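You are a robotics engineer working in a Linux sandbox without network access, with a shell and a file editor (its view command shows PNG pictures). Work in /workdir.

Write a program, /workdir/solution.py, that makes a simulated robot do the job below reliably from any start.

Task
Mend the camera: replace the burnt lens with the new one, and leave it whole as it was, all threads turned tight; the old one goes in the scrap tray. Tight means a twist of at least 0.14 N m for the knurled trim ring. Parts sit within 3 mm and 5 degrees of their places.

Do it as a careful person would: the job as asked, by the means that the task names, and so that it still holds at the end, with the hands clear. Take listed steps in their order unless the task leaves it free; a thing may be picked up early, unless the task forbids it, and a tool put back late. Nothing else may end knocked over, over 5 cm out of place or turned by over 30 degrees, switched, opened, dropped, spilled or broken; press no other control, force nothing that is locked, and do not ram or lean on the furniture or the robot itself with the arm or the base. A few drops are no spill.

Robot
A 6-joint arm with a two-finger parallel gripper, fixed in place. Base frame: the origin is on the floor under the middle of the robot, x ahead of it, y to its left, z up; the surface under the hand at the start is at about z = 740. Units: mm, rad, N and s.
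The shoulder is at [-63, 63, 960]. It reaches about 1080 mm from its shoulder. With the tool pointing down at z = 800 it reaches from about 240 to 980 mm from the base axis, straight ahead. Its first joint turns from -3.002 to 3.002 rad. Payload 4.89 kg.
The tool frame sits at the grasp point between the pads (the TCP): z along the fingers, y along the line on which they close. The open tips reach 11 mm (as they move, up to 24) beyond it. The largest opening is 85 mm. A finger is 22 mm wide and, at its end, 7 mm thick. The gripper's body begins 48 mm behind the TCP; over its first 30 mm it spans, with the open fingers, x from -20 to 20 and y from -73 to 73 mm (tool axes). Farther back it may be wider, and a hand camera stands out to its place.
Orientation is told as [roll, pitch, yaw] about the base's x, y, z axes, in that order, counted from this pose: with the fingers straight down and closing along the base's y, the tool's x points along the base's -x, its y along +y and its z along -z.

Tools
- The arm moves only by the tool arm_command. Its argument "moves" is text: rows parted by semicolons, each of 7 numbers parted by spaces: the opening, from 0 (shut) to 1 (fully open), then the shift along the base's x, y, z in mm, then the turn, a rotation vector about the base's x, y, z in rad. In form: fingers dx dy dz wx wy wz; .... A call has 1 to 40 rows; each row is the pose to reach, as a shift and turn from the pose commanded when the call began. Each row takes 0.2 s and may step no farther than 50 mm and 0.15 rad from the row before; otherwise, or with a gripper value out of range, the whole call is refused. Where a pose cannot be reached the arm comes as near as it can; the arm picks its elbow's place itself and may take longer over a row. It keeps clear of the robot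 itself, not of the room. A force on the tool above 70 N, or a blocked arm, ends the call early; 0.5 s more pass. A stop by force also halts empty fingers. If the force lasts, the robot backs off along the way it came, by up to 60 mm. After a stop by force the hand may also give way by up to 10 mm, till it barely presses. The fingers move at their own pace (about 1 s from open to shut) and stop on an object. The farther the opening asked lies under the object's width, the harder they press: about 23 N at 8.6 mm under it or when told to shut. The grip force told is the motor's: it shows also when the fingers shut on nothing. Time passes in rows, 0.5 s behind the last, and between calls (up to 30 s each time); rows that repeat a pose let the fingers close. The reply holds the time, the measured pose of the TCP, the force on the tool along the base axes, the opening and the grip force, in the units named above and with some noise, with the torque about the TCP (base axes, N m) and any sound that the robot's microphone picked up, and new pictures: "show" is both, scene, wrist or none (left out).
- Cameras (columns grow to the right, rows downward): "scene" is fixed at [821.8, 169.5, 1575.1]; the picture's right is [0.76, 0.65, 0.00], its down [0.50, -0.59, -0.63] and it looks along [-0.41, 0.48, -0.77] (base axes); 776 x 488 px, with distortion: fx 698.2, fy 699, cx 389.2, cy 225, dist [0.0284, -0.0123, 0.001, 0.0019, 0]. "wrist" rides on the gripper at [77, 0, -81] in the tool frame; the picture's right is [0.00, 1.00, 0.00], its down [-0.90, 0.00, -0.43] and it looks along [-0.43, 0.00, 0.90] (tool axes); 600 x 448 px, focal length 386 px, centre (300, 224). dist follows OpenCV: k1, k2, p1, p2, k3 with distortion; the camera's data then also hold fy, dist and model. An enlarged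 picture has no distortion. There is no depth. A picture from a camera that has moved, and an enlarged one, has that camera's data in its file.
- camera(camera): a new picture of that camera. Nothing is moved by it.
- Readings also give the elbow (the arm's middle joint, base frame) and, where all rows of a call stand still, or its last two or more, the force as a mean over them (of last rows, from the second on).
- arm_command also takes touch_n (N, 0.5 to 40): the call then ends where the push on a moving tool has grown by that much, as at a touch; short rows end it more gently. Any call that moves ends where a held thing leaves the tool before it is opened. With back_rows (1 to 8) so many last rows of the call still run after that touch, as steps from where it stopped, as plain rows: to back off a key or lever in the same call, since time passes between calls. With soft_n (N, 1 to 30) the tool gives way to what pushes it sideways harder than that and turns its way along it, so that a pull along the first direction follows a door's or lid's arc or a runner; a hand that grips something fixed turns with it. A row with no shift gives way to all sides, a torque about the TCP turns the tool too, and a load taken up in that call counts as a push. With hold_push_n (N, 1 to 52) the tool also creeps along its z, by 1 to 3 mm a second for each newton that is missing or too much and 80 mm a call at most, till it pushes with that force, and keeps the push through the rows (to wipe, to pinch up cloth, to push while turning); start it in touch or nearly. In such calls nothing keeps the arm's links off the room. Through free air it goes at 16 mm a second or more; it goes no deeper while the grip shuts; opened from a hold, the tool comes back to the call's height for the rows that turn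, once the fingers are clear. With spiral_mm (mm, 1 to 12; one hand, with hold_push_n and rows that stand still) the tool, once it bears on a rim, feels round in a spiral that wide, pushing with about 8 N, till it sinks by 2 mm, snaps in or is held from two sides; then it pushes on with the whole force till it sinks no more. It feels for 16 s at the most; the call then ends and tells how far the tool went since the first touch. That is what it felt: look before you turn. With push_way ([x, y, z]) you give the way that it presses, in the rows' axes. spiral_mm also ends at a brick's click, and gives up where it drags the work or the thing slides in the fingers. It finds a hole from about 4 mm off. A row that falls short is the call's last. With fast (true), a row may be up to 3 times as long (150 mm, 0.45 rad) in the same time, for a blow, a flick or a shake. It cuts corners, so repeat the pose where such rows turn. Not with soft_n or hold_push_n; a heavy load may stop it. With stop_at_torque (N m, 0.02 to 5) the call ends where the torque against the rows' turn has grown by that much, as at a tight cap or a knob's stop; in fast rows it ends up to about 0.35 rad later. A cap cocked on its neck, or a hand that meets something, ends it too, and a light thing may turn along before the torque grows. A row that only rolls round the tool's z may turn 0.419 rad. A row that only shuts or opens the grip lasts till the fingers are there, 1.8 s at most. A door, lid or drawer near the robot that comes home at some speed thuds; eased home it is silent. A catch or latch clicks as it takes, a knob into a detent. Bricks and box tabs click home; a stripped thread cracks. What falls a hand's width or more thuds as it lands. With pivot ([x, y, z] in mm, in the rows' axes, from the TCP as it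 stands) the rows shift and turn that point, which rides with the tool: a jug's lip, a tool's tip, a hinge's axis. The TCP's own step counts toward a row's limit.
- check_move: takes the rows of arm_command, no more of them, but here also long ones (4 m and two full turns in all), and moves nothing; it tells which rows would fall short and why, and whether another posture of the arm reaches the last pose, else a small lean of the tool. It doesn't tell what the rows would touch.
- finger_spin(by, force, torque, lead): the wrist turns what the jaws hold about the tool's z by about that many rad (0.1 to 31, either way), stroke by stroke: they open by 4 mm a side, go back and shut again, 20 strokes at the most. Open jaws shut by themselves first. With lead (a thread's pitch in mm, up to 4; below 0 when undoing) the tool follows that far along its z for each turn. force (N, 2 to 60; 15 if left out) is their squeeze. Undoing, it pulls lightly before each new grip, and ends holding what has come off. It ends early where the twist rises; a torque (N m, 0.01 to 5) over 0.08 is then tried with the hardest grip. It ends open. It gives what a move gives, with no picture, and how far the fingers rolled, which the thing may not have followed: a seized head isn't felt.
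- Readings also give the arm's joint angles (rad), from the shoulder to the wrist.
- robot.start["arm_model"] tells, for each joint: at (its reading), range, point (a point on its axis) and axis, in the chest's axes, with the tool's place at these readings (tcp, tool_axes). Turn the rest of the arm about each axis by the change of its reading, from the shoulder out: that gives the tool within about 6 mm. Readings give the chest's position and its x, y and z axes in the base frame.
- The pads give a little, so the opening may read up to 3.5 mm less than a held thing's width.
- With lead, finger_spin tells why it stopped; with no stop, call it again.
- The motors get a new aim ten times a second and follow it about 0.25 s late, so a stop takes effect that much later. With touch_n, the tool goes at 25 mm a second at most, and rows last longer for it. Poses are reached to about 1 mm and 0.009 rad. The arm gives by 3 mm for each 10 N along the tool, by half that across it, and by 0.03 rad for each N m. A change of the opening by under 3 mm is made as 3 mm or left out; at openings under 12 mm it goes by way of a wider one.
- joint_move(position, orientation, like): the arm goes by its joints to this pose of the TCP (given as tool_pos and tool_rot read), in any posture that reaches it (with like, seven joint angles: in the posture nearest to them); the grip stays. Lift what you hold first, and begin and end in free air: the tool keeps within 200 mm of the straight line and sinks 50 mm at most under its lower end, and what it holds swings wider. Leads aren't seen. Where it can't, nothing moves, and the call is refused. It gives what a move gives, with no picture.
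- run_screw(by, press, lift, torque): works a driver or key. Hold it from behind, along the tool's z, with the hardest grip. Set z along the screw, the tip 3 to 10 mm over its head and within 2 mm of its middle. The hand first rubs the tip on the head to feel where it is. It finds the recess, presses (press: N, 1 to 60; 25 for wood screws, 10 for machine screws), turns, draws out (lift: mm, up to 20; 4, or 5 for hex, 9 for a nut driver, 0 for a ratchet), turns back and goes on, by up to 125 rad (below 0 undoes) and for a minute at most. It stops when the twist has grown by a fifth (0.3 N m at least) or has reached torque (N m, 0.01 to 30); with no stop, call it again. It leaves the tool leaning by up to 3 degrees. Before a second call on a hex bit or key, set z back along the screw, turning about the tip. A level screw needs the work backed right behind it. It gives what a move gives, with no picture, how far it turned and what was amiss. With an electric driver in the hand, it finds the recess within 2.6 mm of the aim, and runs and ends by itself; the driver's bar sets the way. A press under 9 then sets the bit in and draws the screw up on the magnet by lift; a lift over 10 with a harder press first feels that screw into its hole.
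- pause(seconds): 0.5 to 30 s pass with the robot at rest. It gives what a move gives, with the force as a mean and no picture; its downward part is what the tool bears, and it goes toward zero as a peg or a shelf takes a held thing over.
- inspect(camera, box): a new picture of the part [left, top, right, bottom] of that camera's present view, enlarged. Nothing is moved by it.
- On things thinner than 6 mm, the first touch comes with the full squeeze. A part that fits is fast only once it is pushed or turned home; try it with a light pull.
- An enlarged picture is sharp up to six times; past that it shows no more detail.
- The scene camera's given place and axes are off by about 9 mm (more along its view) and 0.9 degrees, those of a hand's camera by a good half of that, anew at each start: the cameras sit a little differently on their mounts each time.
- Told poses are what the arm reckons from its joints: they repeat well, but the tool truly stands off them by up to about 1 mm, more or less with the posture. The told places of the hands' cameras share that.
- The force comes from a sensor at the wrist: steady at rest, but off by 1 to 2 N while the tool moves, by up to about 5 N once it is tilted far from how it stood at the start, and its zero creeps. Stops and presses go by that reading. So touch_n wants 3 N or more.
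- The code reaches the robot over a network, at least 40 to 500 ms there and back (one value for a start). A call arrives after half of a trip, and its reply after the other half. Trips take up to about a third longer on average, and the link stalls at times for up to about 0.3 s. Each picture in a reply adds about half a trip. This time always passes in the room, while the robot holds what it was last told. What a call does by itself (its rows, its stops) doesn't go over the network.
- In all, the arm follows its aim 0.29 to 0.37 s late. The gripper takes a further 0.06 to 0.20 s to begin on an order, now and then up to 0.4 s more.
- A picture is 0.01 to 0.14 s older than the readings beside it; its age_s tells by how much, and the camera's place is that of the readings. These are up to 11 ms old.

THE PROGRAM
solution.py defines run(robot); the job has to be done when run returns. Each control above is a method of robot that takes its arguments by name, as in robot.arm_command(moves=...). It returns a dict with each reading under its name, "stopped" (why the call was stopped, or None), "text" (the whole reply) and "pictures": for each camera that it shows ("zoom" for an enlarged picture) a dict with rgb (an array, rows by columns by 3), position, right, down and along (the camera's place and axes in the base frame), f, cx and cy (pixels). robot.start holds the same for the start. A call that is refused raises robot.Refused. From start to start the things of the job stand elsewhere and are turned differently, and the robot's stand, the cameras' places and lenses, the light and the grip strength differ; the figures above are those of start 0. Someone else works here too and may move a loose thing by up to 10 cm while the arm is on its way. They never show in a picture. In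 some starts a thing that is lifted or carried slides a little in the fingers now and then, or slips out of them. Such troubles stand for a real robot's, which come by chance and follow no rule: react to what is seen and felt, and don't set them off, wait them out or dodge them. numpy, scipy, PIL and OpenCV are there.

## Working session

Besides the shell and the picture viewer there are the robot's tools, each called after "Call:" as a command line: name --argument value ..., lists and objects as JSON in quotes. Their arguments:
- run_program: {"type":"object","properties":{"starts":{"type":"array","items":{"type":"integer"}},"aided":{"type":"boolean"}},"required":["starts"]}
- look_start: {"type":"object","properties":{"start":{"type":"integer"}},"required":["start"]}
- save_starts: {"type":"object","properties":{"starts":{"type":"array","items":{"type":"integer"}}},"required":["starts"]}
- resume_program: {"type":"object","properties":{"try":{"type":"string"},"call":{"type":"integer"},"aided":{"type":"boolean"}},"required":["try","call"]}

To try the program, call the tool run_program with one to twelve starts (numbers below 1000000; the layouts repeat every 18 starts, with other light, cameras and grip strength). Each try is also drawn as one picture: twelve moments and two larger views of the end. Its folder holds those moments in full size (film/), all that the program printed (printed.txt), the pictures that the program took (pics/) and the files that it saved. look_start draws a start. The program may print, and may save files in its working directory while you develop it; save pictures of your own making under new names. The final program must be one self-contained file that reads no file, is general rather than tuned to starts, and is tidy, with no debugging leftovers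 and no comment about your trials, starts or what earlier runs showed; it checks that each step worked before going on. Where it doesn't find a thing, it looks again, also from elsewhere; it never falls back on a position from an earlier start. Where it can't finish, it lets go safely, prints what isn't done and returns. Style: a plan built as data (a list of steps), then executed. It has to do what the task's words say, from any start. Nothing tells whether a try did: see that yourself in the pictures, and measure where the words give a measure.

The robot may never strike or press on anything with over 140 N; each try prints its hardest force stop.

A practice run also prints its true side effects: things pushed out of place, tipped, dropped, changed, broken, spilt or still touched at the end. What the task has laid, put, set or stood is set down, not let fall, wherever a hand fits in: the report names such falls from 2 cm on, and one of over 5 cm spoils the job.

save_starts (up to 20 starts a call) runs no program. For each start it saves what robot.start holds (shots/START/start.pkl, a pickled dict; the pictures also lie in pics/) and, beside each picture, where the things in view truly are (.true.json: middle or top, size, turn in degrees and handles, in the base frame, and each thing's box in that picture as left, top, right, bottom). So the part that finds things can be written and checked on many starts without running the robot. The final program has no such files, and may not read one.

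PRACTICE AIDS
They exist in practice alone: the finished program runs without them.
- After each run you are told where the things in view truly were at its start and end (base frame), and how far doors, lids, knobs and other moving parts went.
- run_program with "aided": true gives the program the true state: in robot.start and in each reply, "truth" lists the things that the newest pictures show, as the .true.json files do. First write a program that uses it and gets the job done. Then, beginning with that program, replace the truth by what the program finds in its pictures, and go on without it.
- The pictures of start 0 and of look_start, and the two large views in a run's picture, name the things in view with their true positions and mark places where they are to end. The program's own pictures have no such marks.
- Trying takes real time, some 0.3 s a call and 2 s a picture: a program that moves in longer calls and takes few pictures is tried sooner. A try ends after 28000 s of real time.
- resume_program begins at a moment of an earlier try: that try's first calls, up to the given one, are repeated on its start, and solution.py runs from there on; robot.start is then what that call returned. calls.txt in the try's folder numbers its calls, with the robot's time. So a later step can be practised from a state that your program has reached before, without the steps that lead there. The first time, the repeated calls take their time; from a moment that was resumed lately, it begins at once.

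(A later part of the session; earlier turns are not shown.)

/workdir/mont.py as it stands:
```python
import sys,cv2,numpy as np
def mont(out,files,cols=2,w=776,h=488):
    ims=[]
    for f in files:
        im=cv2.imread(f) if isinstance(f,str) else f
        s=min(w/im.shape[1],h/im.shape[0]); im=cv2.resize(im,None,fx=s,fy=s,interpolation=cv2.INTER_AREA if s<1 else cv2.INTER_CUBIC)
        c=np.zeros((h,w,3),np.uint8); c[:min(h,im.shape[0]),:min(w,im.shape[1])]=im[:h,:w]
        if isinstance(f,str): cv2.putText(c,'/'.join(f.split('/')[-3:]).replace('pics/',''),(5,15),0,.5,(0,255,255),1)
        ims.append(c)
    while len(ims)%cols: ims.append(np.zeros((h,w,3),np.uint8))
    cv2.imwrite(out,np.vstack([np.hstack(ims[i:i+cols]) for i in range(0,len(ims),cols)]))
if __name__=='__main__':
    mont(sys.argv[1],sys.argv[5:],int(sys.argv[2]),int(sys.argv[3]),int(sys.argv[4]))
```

```bash
cd /workdir && cat lg.sh; ./lg.sh 037_start59 | awk '/tumble dome/{f=1} f' | head -70 | cut -c1-220
```

```text
#!/bin/sh
for r in "$@"; do d=/workdir/runs/$r; [ -d $d ] || d=$(ls -d /workdir/runs/$r* | head -1); echo "#### $d"; f=$d/log.txt; [ -f $f ] || f=$d/printed.txt; sed 's/stopped in row [0-9]*: touch/touch/' $f | cut -c1-190; done
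== tumble dome @287 t=571 cpu=35
   examine@292 dome <506.8 523.7 740.0 y-0 t0.0> q [0.65]  TRUE [506.0, 524.0] foot 740.0 yaw 0.0 tilt 0
   grip@298 dome [5.57 -0.20 26.96] pitch -24.2 roll -0.0 q [0.69, 0.72] gap 45.6 gf 10.0 <506.8 523.0 755.4 y-0 t0.6>  TRUE [507.0, 524.0] foot 755.0 yaw 0.0 tilt 0
   spot@302 [495.04, 484.57, 739.8]
! TUMBLED dome call 305
   stock@305 dome [488.1 500.3 786.8] 85.3 0.0
   examine@315 dome None q [0.15, 'F0.27', 0.25]  TRUE [514.0, 489.0] foot 728.0 yaw 118.0 tilt 159
   examine@316 dome None q [0.12, 'F0.27', 0.23]  TRUE [514.0, 489.0] foot 728.0 yaw 118.0 tilt 159
   examine@317 dome None q [0.1, 'F0.29', 0.2]  TRUE [514.0, 489.0] foot 728.0 yaw 118.0 tilt 159
   examine@318 dome None q [0.09, 'F0.38', 0.45]  TRUE [514.0, 489.0] foot 728.0 yaw 118.0 tilt 159
   examine@319 dome None q [0.1, 'F0.35', 0.36]  TRUE [514.0, 489.0] foot 728.0 yaw 118.0 tilt 159
   examine@320 dome None q [0.11, 'F0.38', 0.43]  TRUE [514.0, 489.0] foot 728.0 yaw 118.0 tilt 159
   examine@324 dome None q [0.18, 'F0.31', 0.2]  TRUE [514.0, 489.0] foot 728.0 yaw 118.0 tilt 159
   examine@325 dome None q [0.07, 'F0.17', 0.26]  TRUE [514.0, 489.0] foot 728.0 yaw 118.0 tilt 159
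   examine@326 dome None q [0.07, 'F0.27', 0.32]  TRUE [514.0, 489.0] foot 728.0 yaw 118.0 tilt 159
   examine@327 dome <330.2 617.5 787.1 y-78 t83.6> q [0.08, 'F0.32', 0.57]  TRUE [514.0, 489.0] foot 728.0 yaw 118.0 tilt 159
! searched dome 308 -> 327 <330.2 617.5 787.1 y-78 t83.6> [349.2 622.6 789.4]  TRUE [514.0, 489.0] foot 728.0 yaw 118.0 tilt 159
== put the dome back @327 t=649 cpu=89
   check_mounted@329 lamp ring <561.1 709.4 772.0 y0 t0.0> q [0.68, 0.68]  TRUE [560.0, 710.0] foot 772.0 yaw 60.0 tilt 0
   examine@334 dome None q [0.11, 'F0.37', 0.18]  TRUE [514.0, 489.0] foot 728.0 yaw 118.0 tilt 159
   examine@340 dome None q [0.13, 'F0.44', 0.17]  TRUE [514.0, 489.0] foot 728.0 yaw 118.0 tilt 159
   examine@341 dome None q [0.19, 'F0.33', 0.21]  TRUE [514.0, 489.0] foot 728.0 yaw 118.0 tilt 159
   examine@342 dome None q [0.08, 'F0.38', 0.52]  TRUE [514.0, 489.0] foot 728.0 yaw 118.0 tilt 159
   examine@343 dome None q [0.08, 'F0.22', 0.36]  TRUE [514.0, 489.0] foot 728.0 yaw 118.0 tilt 159
   examine@344 dome <172.4 649.0 769.3 y155 t113.0> q [0.12, 'F0.45', 0.58]  TRUE [514.0, 489.0] foot 728.0 yaw 118.0 tilt 159
! searched dome 334 -> 344 <172.4 649.0 769.3 y155 t113.0> [172.4 630.8 761.6]  TRUE [514.0, 489.0] foot 728.0 yaw 118.0 tilt 159
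   examine@348 dome None q [0.09, 'F0.28', 0.27]  TRUE [514.0, 489.0] foot 728.0 yaw 118.0 tilt 159
   examine@353 dome None q [0.16, 'F0.26', 0.18]  TRUE [514.0, 489.0] foot 728.0 yaw 118.0 tilt 159
   examine@354 dome <339.8 613.5 789.4 y-145 t98.9> q [0.11, 'F0.38', 0.57]  TRUE [514.0, 489.0] foot 728.0 yaw 118.0 tilt 159
! searched dome 348 -> 354 <339.8 613.5 789.4 y-145 t98.9> [335.2 632.5 786.3]  TRUE [514.0, 489.0] foot 728.0 yaw 118.0 tilt 159
   examine@358 dome None q [0.13, 'F0.26', 0.13]  TRUE [514.0, 489.0] foot 728.0 yaw 118.0 tilt 159
   examine@364 dome None q [0.12, 'F0.32', 0.17]  TRUE [514.0, 489.0] foot 728.0 yaw 118.0 tilt 159
   examine@365 dome None q [0.12, 'F0.25', 0.18]  TRUE [514.0, 489.0] foot 728.0 yaw 118.0 tilt 159
   examine@366 dome None q [0.14, 'F0.35', 0.39]  TRUE [514.0, 489.0] foot 728.0 yaw 118.0 tilt 159
   examine@367 dome None q [0.13, 'F0.25', 0.35]  TRUE [514.0, 489.0] foot 728.0 yaw 118.0 tilt 159
   examine@368 dome <241.3 650.0 766.8 y155 t113.5> q [0.17, 'F0.28', 0.61]  TRUE [514.0, 489.0] foot 728.0 yaw 118.0 tilt 159
! searched dome 358 -> 368 <241.3 650.0 766.8 y155 t113.5> [241.2 631.8 759. ]  TRUE [514.0, 489.0] foot 728.0 yaw 118.0 tilt 159
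   examine@372 dome None q [0.13, 'F0.32', 0.3]  TRUE [514.0, 489.0] foot 728.0 yaw 118.0 tilt 159
   examine@377 dome None q [0.16, 'F0.35', 0.22]  TRUE [514.0, 489.0] foot 728.0 yaw 118.0 tilt 159
   examine@378 dome <385.8 621.0 764.7 y-138 t95.0> q [0.14, 'F0.68']  TRUE [514.0, 489.0] foot 728.0 yaw 118.0 tilt 159
! searched dome 372 -> 378 <385.8 621.0 764.7 y-138 t95.0> [381.1 640.1 763. ]  TRUE [514.0, 489.0] foot 728.0 yaw 118.0 tilt 159
   examine@382 dome None q [0.18, 'F0.26', 0.32]  TRUE [514.0, 489.0] foot 728.0 yaw 118.0 tilt 159
   examine@387 dome None q [0.13, 'F0.24', 0.17]  TRUE [514.0, 489.0] foot 728.0 yaw 118.0 tilt 159
   examine@388 dome None q [0.16, 'F0.26', 0.18]  TRUE [514.0, 489.0] foot 728.0 yaw 118.0 tilt 159
   examine@389 dome None q [0.12, 'F0.29', 0.17]  TRUE [514.0, 489.0] foot 728.0 yaw 118.0 tilt 159
   examine@390 dome <332.1 639.1 764.5 y-38 t96.0> q [0.06, 'F0.56', 0.57]  TRUE [514.0, 489.0] foot 728.0 yaw 118.0 tilt 159
! searched dome 382 -> 390 <332.1 639.1 764.5 y-38 t96.0> [313.  634.5 762.5]  TRUE [514.0, 489.0] foot 728.0 yaw 118.0 tilt 159
   examine@394 dome None q [0.11, 'F0.34', 0.41]  TRUE [514.0, 489.0] foot 728.0 yaw 118.0 tilt 159
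   examine@399 dome None q [0.15, 'F0.31', 0.21]  TRUE [514.0, 489.0] foot 728.0 yaw 118.0 tilt 159
   examine@400 dome None q [0.11, 'F0.24', 0.15]  TRUE [514.0, 489.0] foot 728.0 yaw 118.0 tilt 159
   examine@401 dome None q [0.11, 'F0.25', 0.17]  TRUE [514.0, 489.0] foot 728.0 yaw 118.0 tilt 159
   examine@402 dome None q [0.1, 'F0.32', 0.29]  TRUE [514.0, 489.0] foot 728.0 yaw 118.0 tilt 159
   examine@403 dome None q [0.07, 'F0.50', 0.53]  TRUE [514.0, 489.0] foot 728.0 yaw 118.0 tilt 159
   examine@404 dome None q [0.07, 'F0.50', 0.55]  TRUE [514.0, 489.0] foot 728.0 yaw 118.0 tilt 159
   examine@408 dome <415.5 655.5 774.7 y-37 t136.1> q [0.15, 'F0.66']  TRUE [514.0, 489.0] foot 728.0 yaw 118.0 tilt 159
! searched dome 394 -> 408 <415.5 655.5 774.7 y-37 t136.1> [402.3 652.1 760.4]  TRUE [514.0, 489.0] foot 728.0 yaw 118.0 tilt 159
Trouble: the dome does not stay in one place
   stock@408 None [276.5 568.8 910.3] 85.3 0.0
== put the dome back @409 t=902 cpu=216
   check_mounted@411 lamp ring <561.1 709.6 772.0 y0 t0.0> q [0.68, 0.69]  TRUE [560.0, 710.0] foot 772.0 yaw 60.0 tilt 0
   examine@415 dome None q [0.16, 'F0.30', 0.41]  TRUE [514.0, 489.0] foot 728.0 yaw 118.0 tilt 159
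   examine@421 dome <346.3 707.7 770.3 y116 t117.4> q [0.13, 'F0.63']  TRUE [514.0, 489.0] foot 728.0 yaw 118.0 tilt 159
! searched dome 415 -> 421 <346.3 707.7 770.3 y116 t117.4> [350.7 690.7 761.2]  TRUE [514.0, 489.0] foot 728.0 yaw 118.0 tilt 159
   examine@425 dome <346.8 702.7 790.5 y116 t129.3> q [0.14, 'F0.38', 0.56]  TRUE [514.0, 489.0] foot 728.0 yaw 118.0 tilt 159
   examine@430 dome <352.8 702.8 794.4 y116 t126.7> q [0.16, 'F0.38', 0.6]  TRUE [514.0, 489.0] foot 728.0 yaw 118.0 tilt 159
   examine@435 dome <354.3 705.1 792.4 y116 t126.4> q [0.09, 'F0.31', 0.6]  TRUE [514.0, 489.0] foot 728.0 yaw 118.0 tilt 159
Trouble: the fingers have missed the dome
   stock@449 None [358.6 690.3 798.3] 65.2 0.1
== put the dome back @450 t=969 cpu=221
   check_mounted@454 lamp ring <561.2 709.8 772.0 y0 t0.0> q [0.7, 0.7]  TRUE [560.0, 710.0] foot 772.0 yaw 60.0 tilt 0
```

```bash
cd /workdir && ./lg.sh 037_start57 | awk '/tumble new/{f=1} f' | head -20 | cut -c1-220; echo; ./lg.sh 037_start56 | awk '/tumble new/{f=1} f' | head -150 | cut -c1-200
```

```text
== tumble new lens @173 t=353 cpu=25
   examine@178 new lens <722.6 553.9 739.7 y-3 t0.0> q [0.89]  TRUE [723.0, 554.0] foot 740.0 yaw -93.0 tilt 0
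   grip@183 new lens [8.02 -0.30 35.90] pitch -24.2 roll -0.0 q [0.85, 0.87] gap 13.9 gf 22.7 <722.6 553.4 754.2 y-3 t0.1>  TRUE [723.0, 553.0] foot 754.0 yaw -94.0 tilt 0
   spot@187 [659.71, 362.7, 739.77]
   note@190 heard: thud, thud, thud
! TUMBLED new lens call 190
   stock@190 new lens [640.1 338.7 798.4] 85.3 0.1
   examine@199 new lens None q [0.24, 'F0.00', 0.34]  TRUE [1704.0, 26.0] foot 0.0 yaw -96.0 tilt 0
   examine@200 new lens None q [0.24, 'F0.00', 0.26]  TRUE [1704.0, 26.0] foot 0.0 yaw -96.0 tilt 0
   examine@201 new lens None q [0.18, 'F0.00', 0.28]  TRUE [1704.0, 26.0] foot 0.0 yaw -96.0 tilt 0
   examine@202 new lens None q [0.22, 'F0.00', 0.29]  TRUE [1704.0, 26.0] foot 0.0 yaw -96.0 tilt 0
   examine@203 new lens None q [0.23, 'F0.00', 0.47]  TRUE [1704.0, 26.0] foot 0.0 yaw -96.0 tilt 0
   examine@204 new lens None q [0.24, 'F0.00', 0.45]  TRUE [1704.0, 26.0] foot 0.0 yaw -96.0 tilt 0
   examine@208 new lens None q [0.32, 'F0.00', 0.35]  TRUE [1704.0, 26.0] foot 0.0 yaw -96.0 tilt 0
   examine@209 new lens None q [0.33, 'F0.00', 0.32]  TRUE [1704.0, 26.0] foot 0.0 yaw -96.0 tilt 0
   examine@210 new lens None q [0.16, 'F0.00', 0.23]  TRUE [1704.0, 26.0] foot 0.0 yaw -96.0 tilt 0
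   examine@211 new lens None q [0.24, 'F0.00', 0.56]  TRUE [1704.0, 26.0] foot 0.0 yaw -96.0 tilt 0
   examine@212 new lens None q [0.2, 'F0.00', 0.41]  TRUE [1704.0, 26.0] foot 0.0 yaw -96.0 tilt 0
   examine@213 new lens None q [0.19, 'F0.00', 0.43]  TRUE [1704.0, 26.0] foot 0.0 yaw -96.0 tilt 0
   examine@217 new lens None q [0.29, 'F0.00', 0.3]  TRUE [1704.0, 26.0] foot 0.0 yaw -96.0 tilt 0

== tumble new lens @210 t=389 cpu=24
   examine@215 new lens <489.9 611.2 739.8 y46 t0.0> q [0.89]  TRUE [490.0, 611.0] foot 740.0 yaw -134.0 tilt 0
   grip@220 new lens [8.03 -0.22 35.71] pitch -24.0 roll -0.0 q [0.82, 0.82] gap 13.6 gf 26.9 <489.8 610.8 754.6 y46 t0.0>  TRUE [490.0, 611.0] foot 755.0 yaw -134.0 tilt 0
   spot@224 [554.71, 427.67, 739.62]
! TUMBLED new lens call 227
   stock@227 new lens [528.1 421.  799.3] 85.1 0.0
   examine@236 new lens <445.3 375.4 762.9 y-67 t179.6> q [0.2, 'F0.86']  TRUE [446.0, 376.0] foot 740.0 yaw 91.0 tilt 180
! searched new lens 230 -> 236 <445.3 375.4 762.9 y-67 t179.6> [445.3 375.3 750.9]  TRUE [446.0, 376.0] foot 740.0 yaw 91.0 tilt 180
== put the new lens in @236 t=429 cpu=26
   examine@240 new lens <445.5 375.5 762.5 y-61 t179.6> q [0.39, 'F0.82']  TRUE [446.0, 376.0] foot 740.0 yaw 91.0 tilt 180
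   MOVED new lens [446.0, 376.0, 752.0] -> [447.0, 383.0, 751.0] 93.0 116 call 245
   stop@245 touch [438.9, 366.8, 781.4] [-0.1, -1.1, -0.3] 30.4
Trouble: the fingers have met something on their way round the new lens
   stock@245 None [438.9 366.8 781.4] 30.4 0.0
== put the new lens in @246 t=447 cpu=27
   examine@251 new lens None q [0.21, 'F0.63', 0.37]  TRUE [449.0, 385.0] foot 735.0 yaw 124.0 tilt 107
   examine@257 new lens <442.1 394.0 753.9 y35 t108.0> q [0.29, 'F0.83']  TRUE [449.0, 385.0] foot 735.0 yaw 124.0 tilt 107
! searched new lens 251 -> 257 <442.1 394.0 753.9 y35 t108.0> [448.5 384.6 750.2]  TRUE [449.0, 385.0] foot 735.0 yaw 124.0 tilt 107
   examine@261 new lens <442.2 394.5 753.1 y33 t107.6> q [0.23, 'F0.68', 0.72]  TRUE [449.0, 385.0] foot 735.0 yaw 124.0 tilt 107
   grip@269 new lens [-19.06 -0.14 24.33] pitch 84.4 roll 0.0 q [0.22, 0.81] gap 14.1 gf 26.9 <440.5 397.2 768.4 y34 t107.4>  TRUE [447.0, 388.0] foot 750.0 yaw 123.0 tilt 107
   spot@273 [554.71, 427.67, 739.62]
   grip@274 new lens [-18.87 -0.57 24.33] pitch 84.4 roll 0.0 q [0.75, 0.76] gap 14.1 gf 26.6 <566.0 443.0 800.7 y-34 t84.7>  TRUE [560.0, 434.0] foot 789.0 yaw -121.0 tilt 84
   stop@284 touch [554.7, 427.5, 769.9] [1.9, -0.4, 0.5] 14.1
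   release@284 new lens [  28.8 -283.5    4.2]
! turned new lens hanging 84 aim [ -0.  70. -51.] call 286
   examine@292 new lens <534.8 426.2 739.7 y3 t0.0> q [0.84]  TRUE [535.0, 426.0] foot 740.0 yaw -177.0 tilt 0
   grip@298 new lens [-0.15 -0.24 33.02] pitch -0.3 roll 0.0 q [0.79, 0.79] gap 14.1 gf 26.6 <535.1 426.4 754.7 y4 t0.2>  TRUE [535.0, 426.0] foot 755.0 yaw -177.0 tilt 0
   grip@301 new lens [-0.10 -0.41 33.02] pitch -0.3 roll 0.0 q [0.82, 0.8] gap 14.1 gf 26.7 <509.6 709.6 787.8 y-0 t0.1>  TRUE [510.0, 710.0] foot 788.0 yaw 180.0 tilt 0
   lined@302 True ahead 0.44 side -0.21 foot 35.5
   grip@303 new lens [-0.08 -0.50 33.02] pitch -0.3 roll 0.0 q [0.82, 0.82] gap 14.1 gf 26.7 <510.2 709.8 775.1 y-0 t0.1>  TRUE [510.0, 710.0] foot 775.0 yaw 180.0 tilt 0
   lined@305 True ahead 0.05 side 0.16 foot 35.5
   stop@307 touch [509.2, 709.8, 798.6] [-0.1, -1.2, 0.7] 14.1
   release@307 new lens [ 0.  0. 26.]
   check_mounted@310 new lens <509.7 709.9 765.4 y-0 t0.0> q [0.87, 0.87]  TRUE [510.0, 710.0] foot 766.0 yaw 180.0 tilt 0
== tumble lamp ring @310 t=542 cpu=34
   examine@315 lamp ring <472.9 522.4 739.6 y-56 t0.0> q [0.82]  TRUE [474.0, 524.0] foot 740.0 yaw 0.0 tilt 0
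   examine@320 lamp ring <472.6 522.2 739.6 y-55 t0.0> q [0.72, 'F0.25', 0.82]  TRUE [474.0, 524.0] foot 740.0 yaw 0.0 tilt 0
   grip@326 lamp ring [-0.72 -0.18 25.80] pitch 0.3 roll -0.0 q [0.65, 0.88] gap 37.6 gf 24.2 <473.4 523.3 752.5 y-55 t0.3>  TRUE [474.0, 524.0] foot 754.0 yaw 0.0 tilt 0
   spot@330 [476.71, 490.67, 739.62]
! TUMBLED lamp ring call 332
   stock@332 lamp ring [446.8 498.  814.1] 85.1 0.1
   examine@340 lamp ring <444.6 505.7 739.7 y-90 t0.0> q [0.85]  TRUE [445.0, 506.0] foot 740.0 yaw -30.0 tilt 0
! searched lamp ring 335 -> 340 <444.6 505.7 739.7 y-90 t0.0> [444.6 505.7 744.2]  TRUE [445.0, 506.0] foot 740.0 yaw -30.0 tilt 0
== put the lamp ring back @340 t=580 cpu=38
   check_mounted@342 new lens <509.7 709.9 765.4 y-0 t0.0> q [0.86, 0.86]  TRUE [510.0, 710.0] foot 766.0 yaw 180.0 tilt 0
   examine@346 lamp ring <444.9 505.6 739.8 y-90 t0.0> q [0.87]  TRUE [445.0, 506.0] foot 740.0 yaw -30.0 tilt 0
   grip@351 lamp ring [-0.04 -0.29 24.48] pitch -0.3 roll -0.0 q [0.93, 0.93] gap 37.6 gf 25.0 <445.0 505.4 754.5 y-90 t0.0>  TRUE [445.0, 506.0] foot 755.0 yaw -30.0 tilt 0
   grip@354 lamp ring [0.33 -0.49 24.48] pitch -0.3 roll -0.0 q [0.78, 0.78] gap 37.6 gf 25.8 <509.3 709.3 797.9 y-90 t0.0>  TRUE [510.0, 710.0] foot 798.0 yaw -30.0 tilt 0
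   lined@355 True ahead -0.40 side -0.37 foot 53.6
   grip@356 lamp ring [-0.05 -0.20 24.48] pitch -0.3 roll -0.0 q [0.71, 0.74] gap 37.6 gf 24.7 <509.8 709.8 793.2 y-90 t0.0>  TRUE [510.0, 710.0] foot 793.0 yaw -30.0 tilt 0
   lined@356 True ahead -0.02 side -0.08 foot 53.6
   stop@363 touch [509.2, 709.7, 796.2] [0.0, -0.7, -0.2] 37.6
   release@363 lamp ring [-0.2  0.1 32.1]
   check_mounted@366 lamp ring <509.4 709.6 771.7 y-90 t0.0> q [0.67, 0.66]  TRUE [510.0, 710.0] foot 772.0 yaw -30.0 tilt 0
== tumble dome @366 t=624 cpu=39
   examine@371 dome <377.2 781.5 739.7 y-0 t0.0> q [0.68]  TRUE [378.0, 782.0] foot 740.0 yaw 0.0 tilt 0
   grip@377 dome [4.68 -0.32 26.74] pitch -24.1 roll -0.0 q [0.69, 0.7] gap 46.0 gf 9.7 <377.7 781.1 754.9 y-0 t0.1>  TRUE [378.0, 782.0] foot 755.0 yaw 0.0 tilt 0
   spot@381 [470.71, 463.67, 739.62]
! TUMBLED dome call 384
   stock@384 dome [509.4 449.7 786.6] 85.1 0.1
   examine@394 dome <512.7 440.1 774.3 y45 t135.3> q [0.18, 'F0.77']  TRUE [507.0, 453.0] foot 726.0 yaw 32.0 tilt 137
! searched dome 387 -> 394 <512.7 440.1 774.3 y45 t135.3> [506.5 452.5 760.3]  TRUE [507.0, 453.0] foot 726.0 yaw 32.0 tilt 137
== put the dome back @394 t=669 cpu=41
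   check_mounted@396 lamp ring <509.6 709.8 771.7 y-90 t0.0> q [0.66, 0.64]  TRUE [510.0, 710.0] foot 772.0 yaw -30.0 tilt 0
   examine@400 dome <512.6 441.0 774.6 y43 t136.9> q [0.27, 'F0.40', 0.7]  TRUE [507.0, 453.0] foot 726.0 yaw 32.0 tilt 137
   grip@409 dome [-5.46 -0.08 12.76] pitch 90.9 roll -0.0 q [0.48, 0.43] gap 48.8 gf 8.5 <512.4 442.0 788.7 y42 t136.9>  TRUE [507.0, 453.0] foot 740.0 yaw 33.0 tilt 137
   spot@414 [470.71, 463.67, 739.62]
   grip@415 dome [-5.95 -0.38 12.76] pitch 90.9 roll -0.0 q [0.51, 0.57] gap 48.8 gf 8.2 <474.6 468.2 800.3 y162 t91.2>  TRUE [464.0, 453.0] foot 770.0 yaw 145.0 tilt 91
   stop@425 touch [470.0, 463.5, 760.4] [1.9, -0.5, -0.7] 48.8
   release@425 dome [ -48.8 -242.5   10.7]
! turned dome hanging 91 aim [ -0.  70. -79.] call 427
   examine@433 dome <452.3 471.3 739.7 y-0 t0.0> q [0.75]  TRUE [453.0, 472.0] foot 740.0 yaw 55.0 tilt 0
   examine@438 dome <452.6 471.3 739.6 y0 t0.0> q [0.76]  TRUE [453.0, 472.0] foot 740.0 yaw 55.0 tilt 0
   grip@444 dome [0.16 -0.11 28.32] pitch -0.4 roll 0.0 q [0.75, 0.77] gap 45.5 gf 10.7 <453.1 470.9 754.9 y-0 t0.1>  TRUE [454.0, 471.0] foot 755.0 yaw 55.0 tilt 0
   grip@447 dome [0.46 -0.17 28.32] pitch -0.4 roll 0.0 q [0.46, 0.43] gap 45.5 gf 11.0 <508.8 709.2 798.5 y-0 t0.1>  TRUE [510.0, 710.0] foot 799.0 yaw 55.0 tilt 0
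   lined@449 True ahead 0.19 side 0.54 foot 45.2
   grip@450 dome [0.54 -0.36 28.32] pitch -0.4 roll 0.0 q [0.47, 0.47] gap 45.5 gf 10.3 <509.3 710.0 784.9 y-0 t0.1>  TRUE [510.0, 711.0] foot 785.0 yaw 55.0 tilt 0
   lined@456 True ahead -0.21 side 0.12 foot 45.3
   stop@460 touch [509.6, 710.1, 800.0] [0.1, -2.2, -0.2] 45.5
   release@460 dome [ 0. -0. 32.]
   check_mounted@463 dome <510.0 709.9 771.7 y-0 t0.0> q [0.87, 0.87]  TRUE [510.0, 710.0] foot 772.0 yaw 55.0 tilt 0
== tumble trim ring @463 t=779 cpu=44
   examine@468 trim ring <569.8 556.9 753.8 y165 t179.9> q [0.55, 'F0.93']  TRUE [570.0, 557.0] foot 740.0 yaw -1.0 tilt 0
   grip@478 trim ring [0.26 -0.52 10.83] pitch 156.8 roll 0.0 q [0.92, 0.92] gap 58.1 gf 24.5 <570.2 556.4 768.4 y75 t179.9>  TRUE [571.0, 557.0] foot 755.0 yaw -1.0 tilt 0
   spot@482 [521.71, 487.67, 739.62]
   grip@483 trim ring [0.24 -0.12 10.83] pitch 156.8 roll 0.0 q [0.9, 0.91] gap 58.1 gf 24.3 <521.5 487.0 799.1 y-75 t157.3>  TRUE [521.0, 485.0] foot 770.0 yaw -3.0 tilt 23
   stop@493 touch [521.9, 487.6, 774.0] [1.6, -1.1, -0.6] 58.1
   release@493 trim ring [   2.3 -220.6   30.2]
! turned trim ring hanging 157 aim [  0.  67. -63.] call 495
   examine@501 trim ring <511.9 487.2 769.6 y-141 t90.1> q [0.19, 'F0.45', 0.86]  TRUE [506.0, 488.0] foot 728.0 yaw -99.0 tilt 90
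   grip@510 trim ring [-6.07 -0.22 15.32] pitch 66.6 roll 0.0 q [0.77, 0.88] gap 58.3 gf 24.7 <511.4 487.0 782.8 y-141 t90.1>  TRUE [506.0, 488.0] foot 741.0 yaw -99.0 tilt 90
   spot@514 [521.71, 487.67, 739.62]
   grip@515 trim ring [-6.06 -0.38 15.32] pitch 66.6 roll 0.0 q [0.83, 0.91] gap 58.3 gf 24.4 <526.2 492.8 801.1 y-78 t67.0>  TRUE [523.0, 488.0] foot 763.0 yaw -52.0 tilt 113
   stop@525 touch [521.6, 487.5, 758.0] [2.3, -1.3, -0.1] 58.3
   release@525 trim ring [   0.5 -220.8    6.6]
! turned trim ring hanging 67 aim [ -0.  67. -63.] call 527
   examine@533 trim ring <510.7 488.7 739.7 y4 t0.0> q [0.91]  TRUE [511.0, 489.0] foot 740.0 yaw -135.0 tilt 180
   grip@539 trim ring [0.39 -0.40 19.73] pitch -0.5 roll -0.0 q [0.88, 0.88] gap 58.1 gf 23.4 <510.6 488.4 754.9 y4 t0.0>  TRUE [511.0, 489.0] foot 755.0 yaw -135.0 tilt 180
   spot@543 [569.71, 541.67, 739.62]
! TUMBLED trim ring call 545
   stock@545 trim ring [571.5 553.5 799.2] 85.1 0.0
   examine@553 trim ring <571.1 553.3 754.0 y49 t179.9> q [0.64, 'F0.92']  TRUE [572.0, 554.0] foot 780.0 yaw -97.0 tilt 180
! searched trim ring 548 -> 553 <571.1 553.3 754.0 y49 t179.9> [571.1 553.3 747. ]  TRUE [572.0, 554.0] foot 780.0 yaw -97.0 tilt 180
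== put the trim ring back @553 t=902 cpu=51
   check_mounted@555 dome <509.9 710.1 771.7 y-0 t0.0> q [0.87, 0.87]  TRUE [510.0, 710.0] foot 772.0 yaw 55.0 tilt 0
   examine@559 trim ring <570.9 553.4 753.6 y-44 t180.0> q [0.62, 'F0.94']  TRUE [572.0, 554.0] foot 780.0 yaw -97.0 tilt 180
   MOVED knurled trim ring [572.0, 554.0, 787.0] -> [572.0, 554.0, 747.0] -98.0 180 call 566
   grip@568 trim ring [0.01 -0.13 10.59] pitch 156.5 roll 0.0 q [0.92, 0.92] gap 58.7 gf 25.2 <571.0 553.2 768.5 y-142 t179.9>  TRUE [572.0, 554.0] foot 755.0 yaw -98.0 tilt 180
   spot@572 [521.71, 487.67, 739.62]
   grip@573 trim ring [-0.61 -0.27 10.59] pitch 156.5 roll 0.0 q [0.89, 0.91] gap 58.7 gf 25.6 <521.4 487.7 799.0 y67 t156.8>  TRUE [520.0, 486.0] foot 771.0 yaw -96.0 tilt 157
   stop@583 touch [521.7, 487.4, 774.3] [0.7, -0.1, -1.0] 58.7
   release@583 trim ring [   2.7 -221.1   29.8]
! turned trim ring hanging 156 aim [  0.  66. -63.] call 585
   examine@591 trim ring <512.2 486.8 769.4 y1 t90.0> q [0.19, 'F0.87']  TRUE [506.0, 488.0] foot 729.0 yaw -99.0 tilt 90
   grip@601 trim ring [-7.08 -0.19 15.37] pitch 66.8 roll -0.0 q [0.68, 0.88] gap 58.1 gf 23.1 <512.3 486.9 783.3 y-0 t90.0>  TRUE [506.0, 488.0] foot 743.0 yaw -99.0 tilt 90
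   spot@605 [521.71, 487.67, 739.62]
   grip@606 trim ring [-6.66 -0.04 15.37] pitch 66.8 roll -0.0 q [0.92, 0.92] gap 58.1 gf 22.8 <525.6 493.0 801.3 y63 t67.2>  TRUE [523.0, 488.0] foot 764.0 yaw -4.0 tilt 67
   stop@616 touch [521.7, 487.9, 758.1] [0.9, -1.0, 0.1] 58.1
   release@616 trim ring [   0.8 -220.1    6.2]
! turned trim ring hanging 67 aim [  0.  67. -63.] call 618
   examine@624 trim ring <510.9 489.4 739.8 y-0 t0.0> q [0.93]  TRUE [512.0, 490.0] foot 740.0 yaw -41.0 tilt 0
   grip@629 trim ring [0.11 -0.38 20.56] pitch -0.2 roll 0.0 q [0.86, 0.88] gap 58.7 gf 25.3 <511.0 488.9 754.2 y-0 t0.1>  TRUE [512.0, 489.0] foot 754.0 yaw -41.0 tilt 0
   grip@632 trim ring [0.29 -0.42 20.56] pitch -0.2 roll 0.0 q [0.89, 0.9] gap 58.7 gf 25.1 <509.4 709.5 824.6 y4 t0.1>  TRUE [510.0, 710.0] foot 825.0 yaw -36.0 tilt 0
   lined@634 True ahead 0.23 side -0.01 foot 48.5
   grip@635 trim ring [0.51 -0.36 20.56] pitch -0.2 roll 0.0 q [0.89, 0.88] gap 58.7 gf 25.0 <509.8 710.1 788.1 y4 t0.2>  TRUE [510.0, 711.0] foot 788.0 yaw -36.0 tilt 0
   dome@635 True [1.000e-01 3.000e-02 3.207e+01] [0.88]  TRUE [510.0, 710.0] foot 772.0 yaw 55.0 tilt 0
   lined@638 True ahead 0.11 side 0.24 foot 48.3
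   stop@641 touch [509.5, 709.8, 790.3] [-0.9, -1.0, -0.5] 58.7
   release@641 trim ring [-0.1 -0.3 30.1]
   check_mounted@644 trim ring <509.6 709.4 769.5 y4 t0.1> q [0.79, 0.56]  TRUE [510.0, 710.0] foot 770.0 yaw -36.0 tilt 0
== turn the trim ring tight @644 t=1039 cpu=57
   check_mounted@648 trim ring <509.7 709.3 769.8 y4 t0.1> q [0.81, 0.56]  TRUE [510.0, 710.0] foot 770.0 yaw -36.0 tilt 0
   spin {'by': 20, 'force': 20, 'lead': 1.5, 'torque': 0.35} the twist at the wrist rose to the torque asked for [509.2, 709.8, 789.2] [-0.002, -0.016, 0.614] 12.636 72.8
   check_mounted@657 trim ring <509.6 709.6 766.6 y4 t0.1> q [0.8, 0.8]  TRUE [510.0, 710.0] foot 767.0 yaw -37.0 tilt 0
== see that the burnt lens is still in the tray @657 t=1118 cpu=58
   examine@662 scrap tray <372.4 631.2 740.5 y163 t0.1> q [0.89]  TRUE [373.0, 632.0] foot 0 yaw 163.0 tilt None
   examine@663 burnt lens <373.4 632.2 739.6 y5 t0.0> q [0.74, 'F0.43', 0.81]  TRUE [373.0, 631.0] foot 744.0 yaw 95.0 tilt 0
== take the hand away @663 t=1122 cpu=60
The camera is mended.
```

```bash
cd /workdir && cat dv.py; cat t_fall.py | head -40; ./lg.sh 037_start58 | awk '/tumble lamp/{f=1} f' | grep -v "None q" | head -30 | cut -c1-220
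```

```text
import sys,pickle,glob
sys.path.insert(0,'/workdir')
from final import *
import final as F
from mont import mont
def load(run):
    run=sorted(glob.glob(f'/workdir/runs/{run}*'),key=len)[0]
    V={e['call']:e for e in pickle.load(open(run+'/views.pkl','rb'))}
    for e in V.values(): e['path']=run+'/'+e['file']
    return V
def tool(e): return tool_pose(e['tool'],e['rot'])
def view(e,fix=None):
    p=dict(e['pic']);p['rgb']=cv2.imread(e['path'])[...,::-1]
    v=View(p,np.array(e['fix']) if fix is None else fix);v.cover_fingers(tool(e),e['gap'],e['margin']);return v
def base(e): return Pose.upright(*e['base'])
def true(e,name):
    t=e['truth'][name]
    return Pose.upright([*t['centre'][:2],t['foot_top_z'][0]] if 'centre' in t else [*t['top'][:2],740],np.radians(t['yaw']))
def draw(v,outline=None,pose=None,reach=1.2,text=''):
    im=np.clip(v.rgb*(130/v.rgb.mean())**.7,0,255).astype(np.uint8)[...,::-1].copy()
    if outline:
        t=Trace(v,outline,pose)
        if len(t.uv):
            t.seek(max(reach,4/t.scale))
            for p,m,w in zip(t.uv,t.misses(pose),t.weight):
                cv2.circle(im,tuple(int(round(q*16)) for q in p),20,(0,255,0) if abs(m)<max(.3,1/t.scale) and w>.5 else (0,0,255),-1,cv2.LINE_AA,4)
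    cv2.putText(im,str(text),(5,18),0,.55,(0,255,255),1)
    return im
def fmt(v): return '<%.2f %.2f %.2f y%.1f t%.1f>' % (*v.position, np.degrees(v.yaw), np.degrees(v.tilt))
class _R:
    Refused=Exception
    start=dict(opening=85,tool_pos=[0,0,0],tool_rot=[0,0,0],grip_force=0,**{'joint angles':[0]*7})
    def camera(s,**k): return dict(pictures=dict(wrist=dict(rgb=np.zeros((448,600,3)),right=[1,0,0],down=[0,1,0],along=[0,0,1],position=[0,0,0],f=386,cx=300,cy=224)))
J=Job(_R())
TH={'knurled trim ring':J.trim,'clear dome':J.dome,'lamp ring':J.lamp,'burnt lens':J.old_lens,'new lens':J.new_lens}
import sys,time,re; sys.path.insert(0,'/workdir')
from dv import *
ims=[]
for r,cs,n in (('034_start48',(87,),'clear dome'),('036_start54',(397,403,440,444,495,501,530,537,541,552,434,494,535,536),'clear dome'),('036_start54',(292,293,299,305,311,339,270),'lamp ring'),('034_start46',(72,76,93,66,67,68),'knurled trim ring'),('034_start48',(92,),'clear dome')):
    V=load(r); th=TH[n]
    for c in cs:
        e=V[c]; v=view(e); place=at_height(e['truth'][n]['centre'],base(e).position[2])+[3,-3,0]
        if r+str(c)=='034_start4892': place=at_height(e['truth']['knurled trim ring']['centre'],place[2])
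        t=time.time(); p,q=fit_fallen(v,th,place,10); t=time.time()-t
        l=fit_level(v,th,Pose.upright(place),10)
        print(r,c,n,p.axis.round(2),round(np.degrees(p.tilt)),th.middle(p).round(1),round(q,2),'level',round(l[1],2),th.coloured_right(v,l[0]),e['truth'][n]['centre'],e['truth'][n]['tilt'],round(t,2))
== tumble lamp ring @265 t=527 cpu=32
   examine@270 lamp ring <511.4 497.7 739.6 y1 t0.0> q [0.89]  TRUE [511.0, 498.0] foot 740.0 yaw 0.0 tilt 0
   grip@277 lamp ring [3.51 -0.64 26.44] pitch -24.0 roll -0.0 q [0.83, 0.84] gap 36.8 gf 28.3 <512.3 497.6 754.0 y1 t0.1>  TRUE [512.0, 498.0] foot 755.0 yaw 1.0 tilt 0
   spot@281 [493.07, 452.79, 739.43]
! TUMBLED lamp ring call 284
   stock@284 lamp ring [516.8 403.  794.2] 84.8 0.1
   examine@333 lamp ring <484.4 676.5 772.7 y59 t63.3> q [0.17, 'F0.23', 0.68]  TRUE [329.0, 318.0] foot 732.0 yaw -162.0 tilt 90
! searched lamp ring 287 -> 333 <484.4 676.5 772.7 y59 t63.3> [488.4 676.5 774.8]  TRUE [329.0, 318.0] foot 732.0 yaw -162.0 tilt 90
== put the lamp ring back @333 t=699 cpu=170
   check_mounted@335 new lens <610.0 659.7 765.3 y-0 t0.0> q [0.87, 0.86]  TRUE [610.0, 659.0] foot 766.0 yaw -90.0 tilt 0
   examine@358 lamp ring <391.2 731.4 758.5 y60 t93.5> q [0.17, 'F0.65', 0.67]  TRUE [329.0, 318.0] foot 732.0 yaw -162.0 tilt 90
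! searched lamp ring 340 -> 358 <391.2 731.4 758.5 y60 t93.5> [386.7 731.4 758.2]  TRUE [329.0, 318.0] foot 732.0 yaw -162.0 tilt 90
! searched lamp ring 362 -> 426 <391.2 731.4 758.5 y60 t93.5> [386.7 731.4 758.2]  TRUE [329.0, 318.0] foot 732.0 yaw -162.0 tilt 90
Trouble: the lamp ring is not to be seen
   stock@426 None [371.4 610.3 949.4] 85.2 0.0
== put the lamp ring back @427 t=1020 cpu=388
   check_mounted@429 new lens <610.3 659.5 765.4 y-0 t0.0> q [0.88, 0.89]  TRUE [610.0, 659.0] foot 766.0 yaw -90.0 tilt 0
   examine@488 lamp ring <485.8 676.6 770.6 y52 t63.8> q [0.18, 'F0.24', 0.7]  TRUE [329.0, 318.0] foot 732.0 yaw -162.0 tilt 90
! searched lamp ring 433 -> 488 <485.8 676.6 770.6 y52 t63.8> [489.8 676.6 772.6]  TRUE [329.0, 318.0] foot 732.0 yaw -162.0 tilt 90
   examine@509 lamp ring <391.5 700.5 754.2 y60 t93.2> q [0.19, 'F0.22', 0.67]  TRUE [329.0, 318.0] foot 732.0 yaw -162.0 tilt 90
! searched lamp ring 492 -> 509 <391.5 700.5 754.2 y60 t93.2> [387.  700.5 753.9]  TRUE [329.0, 318.0] foot 732.0 yaw -162.0 tilt 90
! searched lamp ring 513 -> 577 <391.5 700.5 754.2 y60 t93.2> [387.  700.5 753.9]  TRUE [329.0, 318.0] foot 732.0 yaw -162.0 tilt 90
Trouble: the lamp ring is not to be seen
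   stock@577 None [371.5 610.5 949.9] 85.2 0.1
== put the lamp ring back @578 t=1549 cpu=817
   check_mounted@580 new lens <610.3 659.7 765.3 y-0 t0.0> q [0.88, 0.88]  TRUE [610.0, 659.0] foot 766.0 yaw -90.0 tilt 0
   examine@595 lamp ring <459.8 665.8 758.5 y158 t92.4> q [0.17, 'F0.67', 0.54]  TRUE [329.0, 318.0] foot 732.0 yaw -162.0 tilt 90
! searched lamp ring 584 -> 595 <459.8 665.8 758.5 y158 t92.4> [459.8 661.3 758.3]  TRUE [329.0, 318.0] foot 732.0 yaw -162.0 tilt 90
! searched lamp ring 599 -> 663 <459.8 665.8 758.5 y158 t92.4> [459.8 661.3 758.3]  TRUE [329.0, 318.0] foot 732.0 yaw -162.0 tilt 90
Trouble: the lamp ring is not to be seen
```

```bash
cd /workdir && python3 -c "
import cv2,numpy as np
d='runs/037_start59/'
ims=[cv2.imread(d+f) for f in ['v314.png','v323.png','v378.png','map.png']]
ims=[cv2.resize(i,(600,448)) for i in ims]
cv2.imwrite('m.png',np.vstack([np.hstack(ims[:2]),np.hstack(ims[2:])]))"; ls runs/037_start59 | grep v3 | head -30
```

```text
v302.png
v314.png
v315.png
v316.png
v317.png
v318.png
v319.png
v320.png
v323.png
v324.png
v325.png
v326.png
v327.png
v329.png
v334.png
v339.png
v340.png
v341.png
v342.png
v343.png
v344.png
v348.png
v352.png
v353.png
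v354.png
v358.png
v363.png
v364.png
v365.png
v366.png
```

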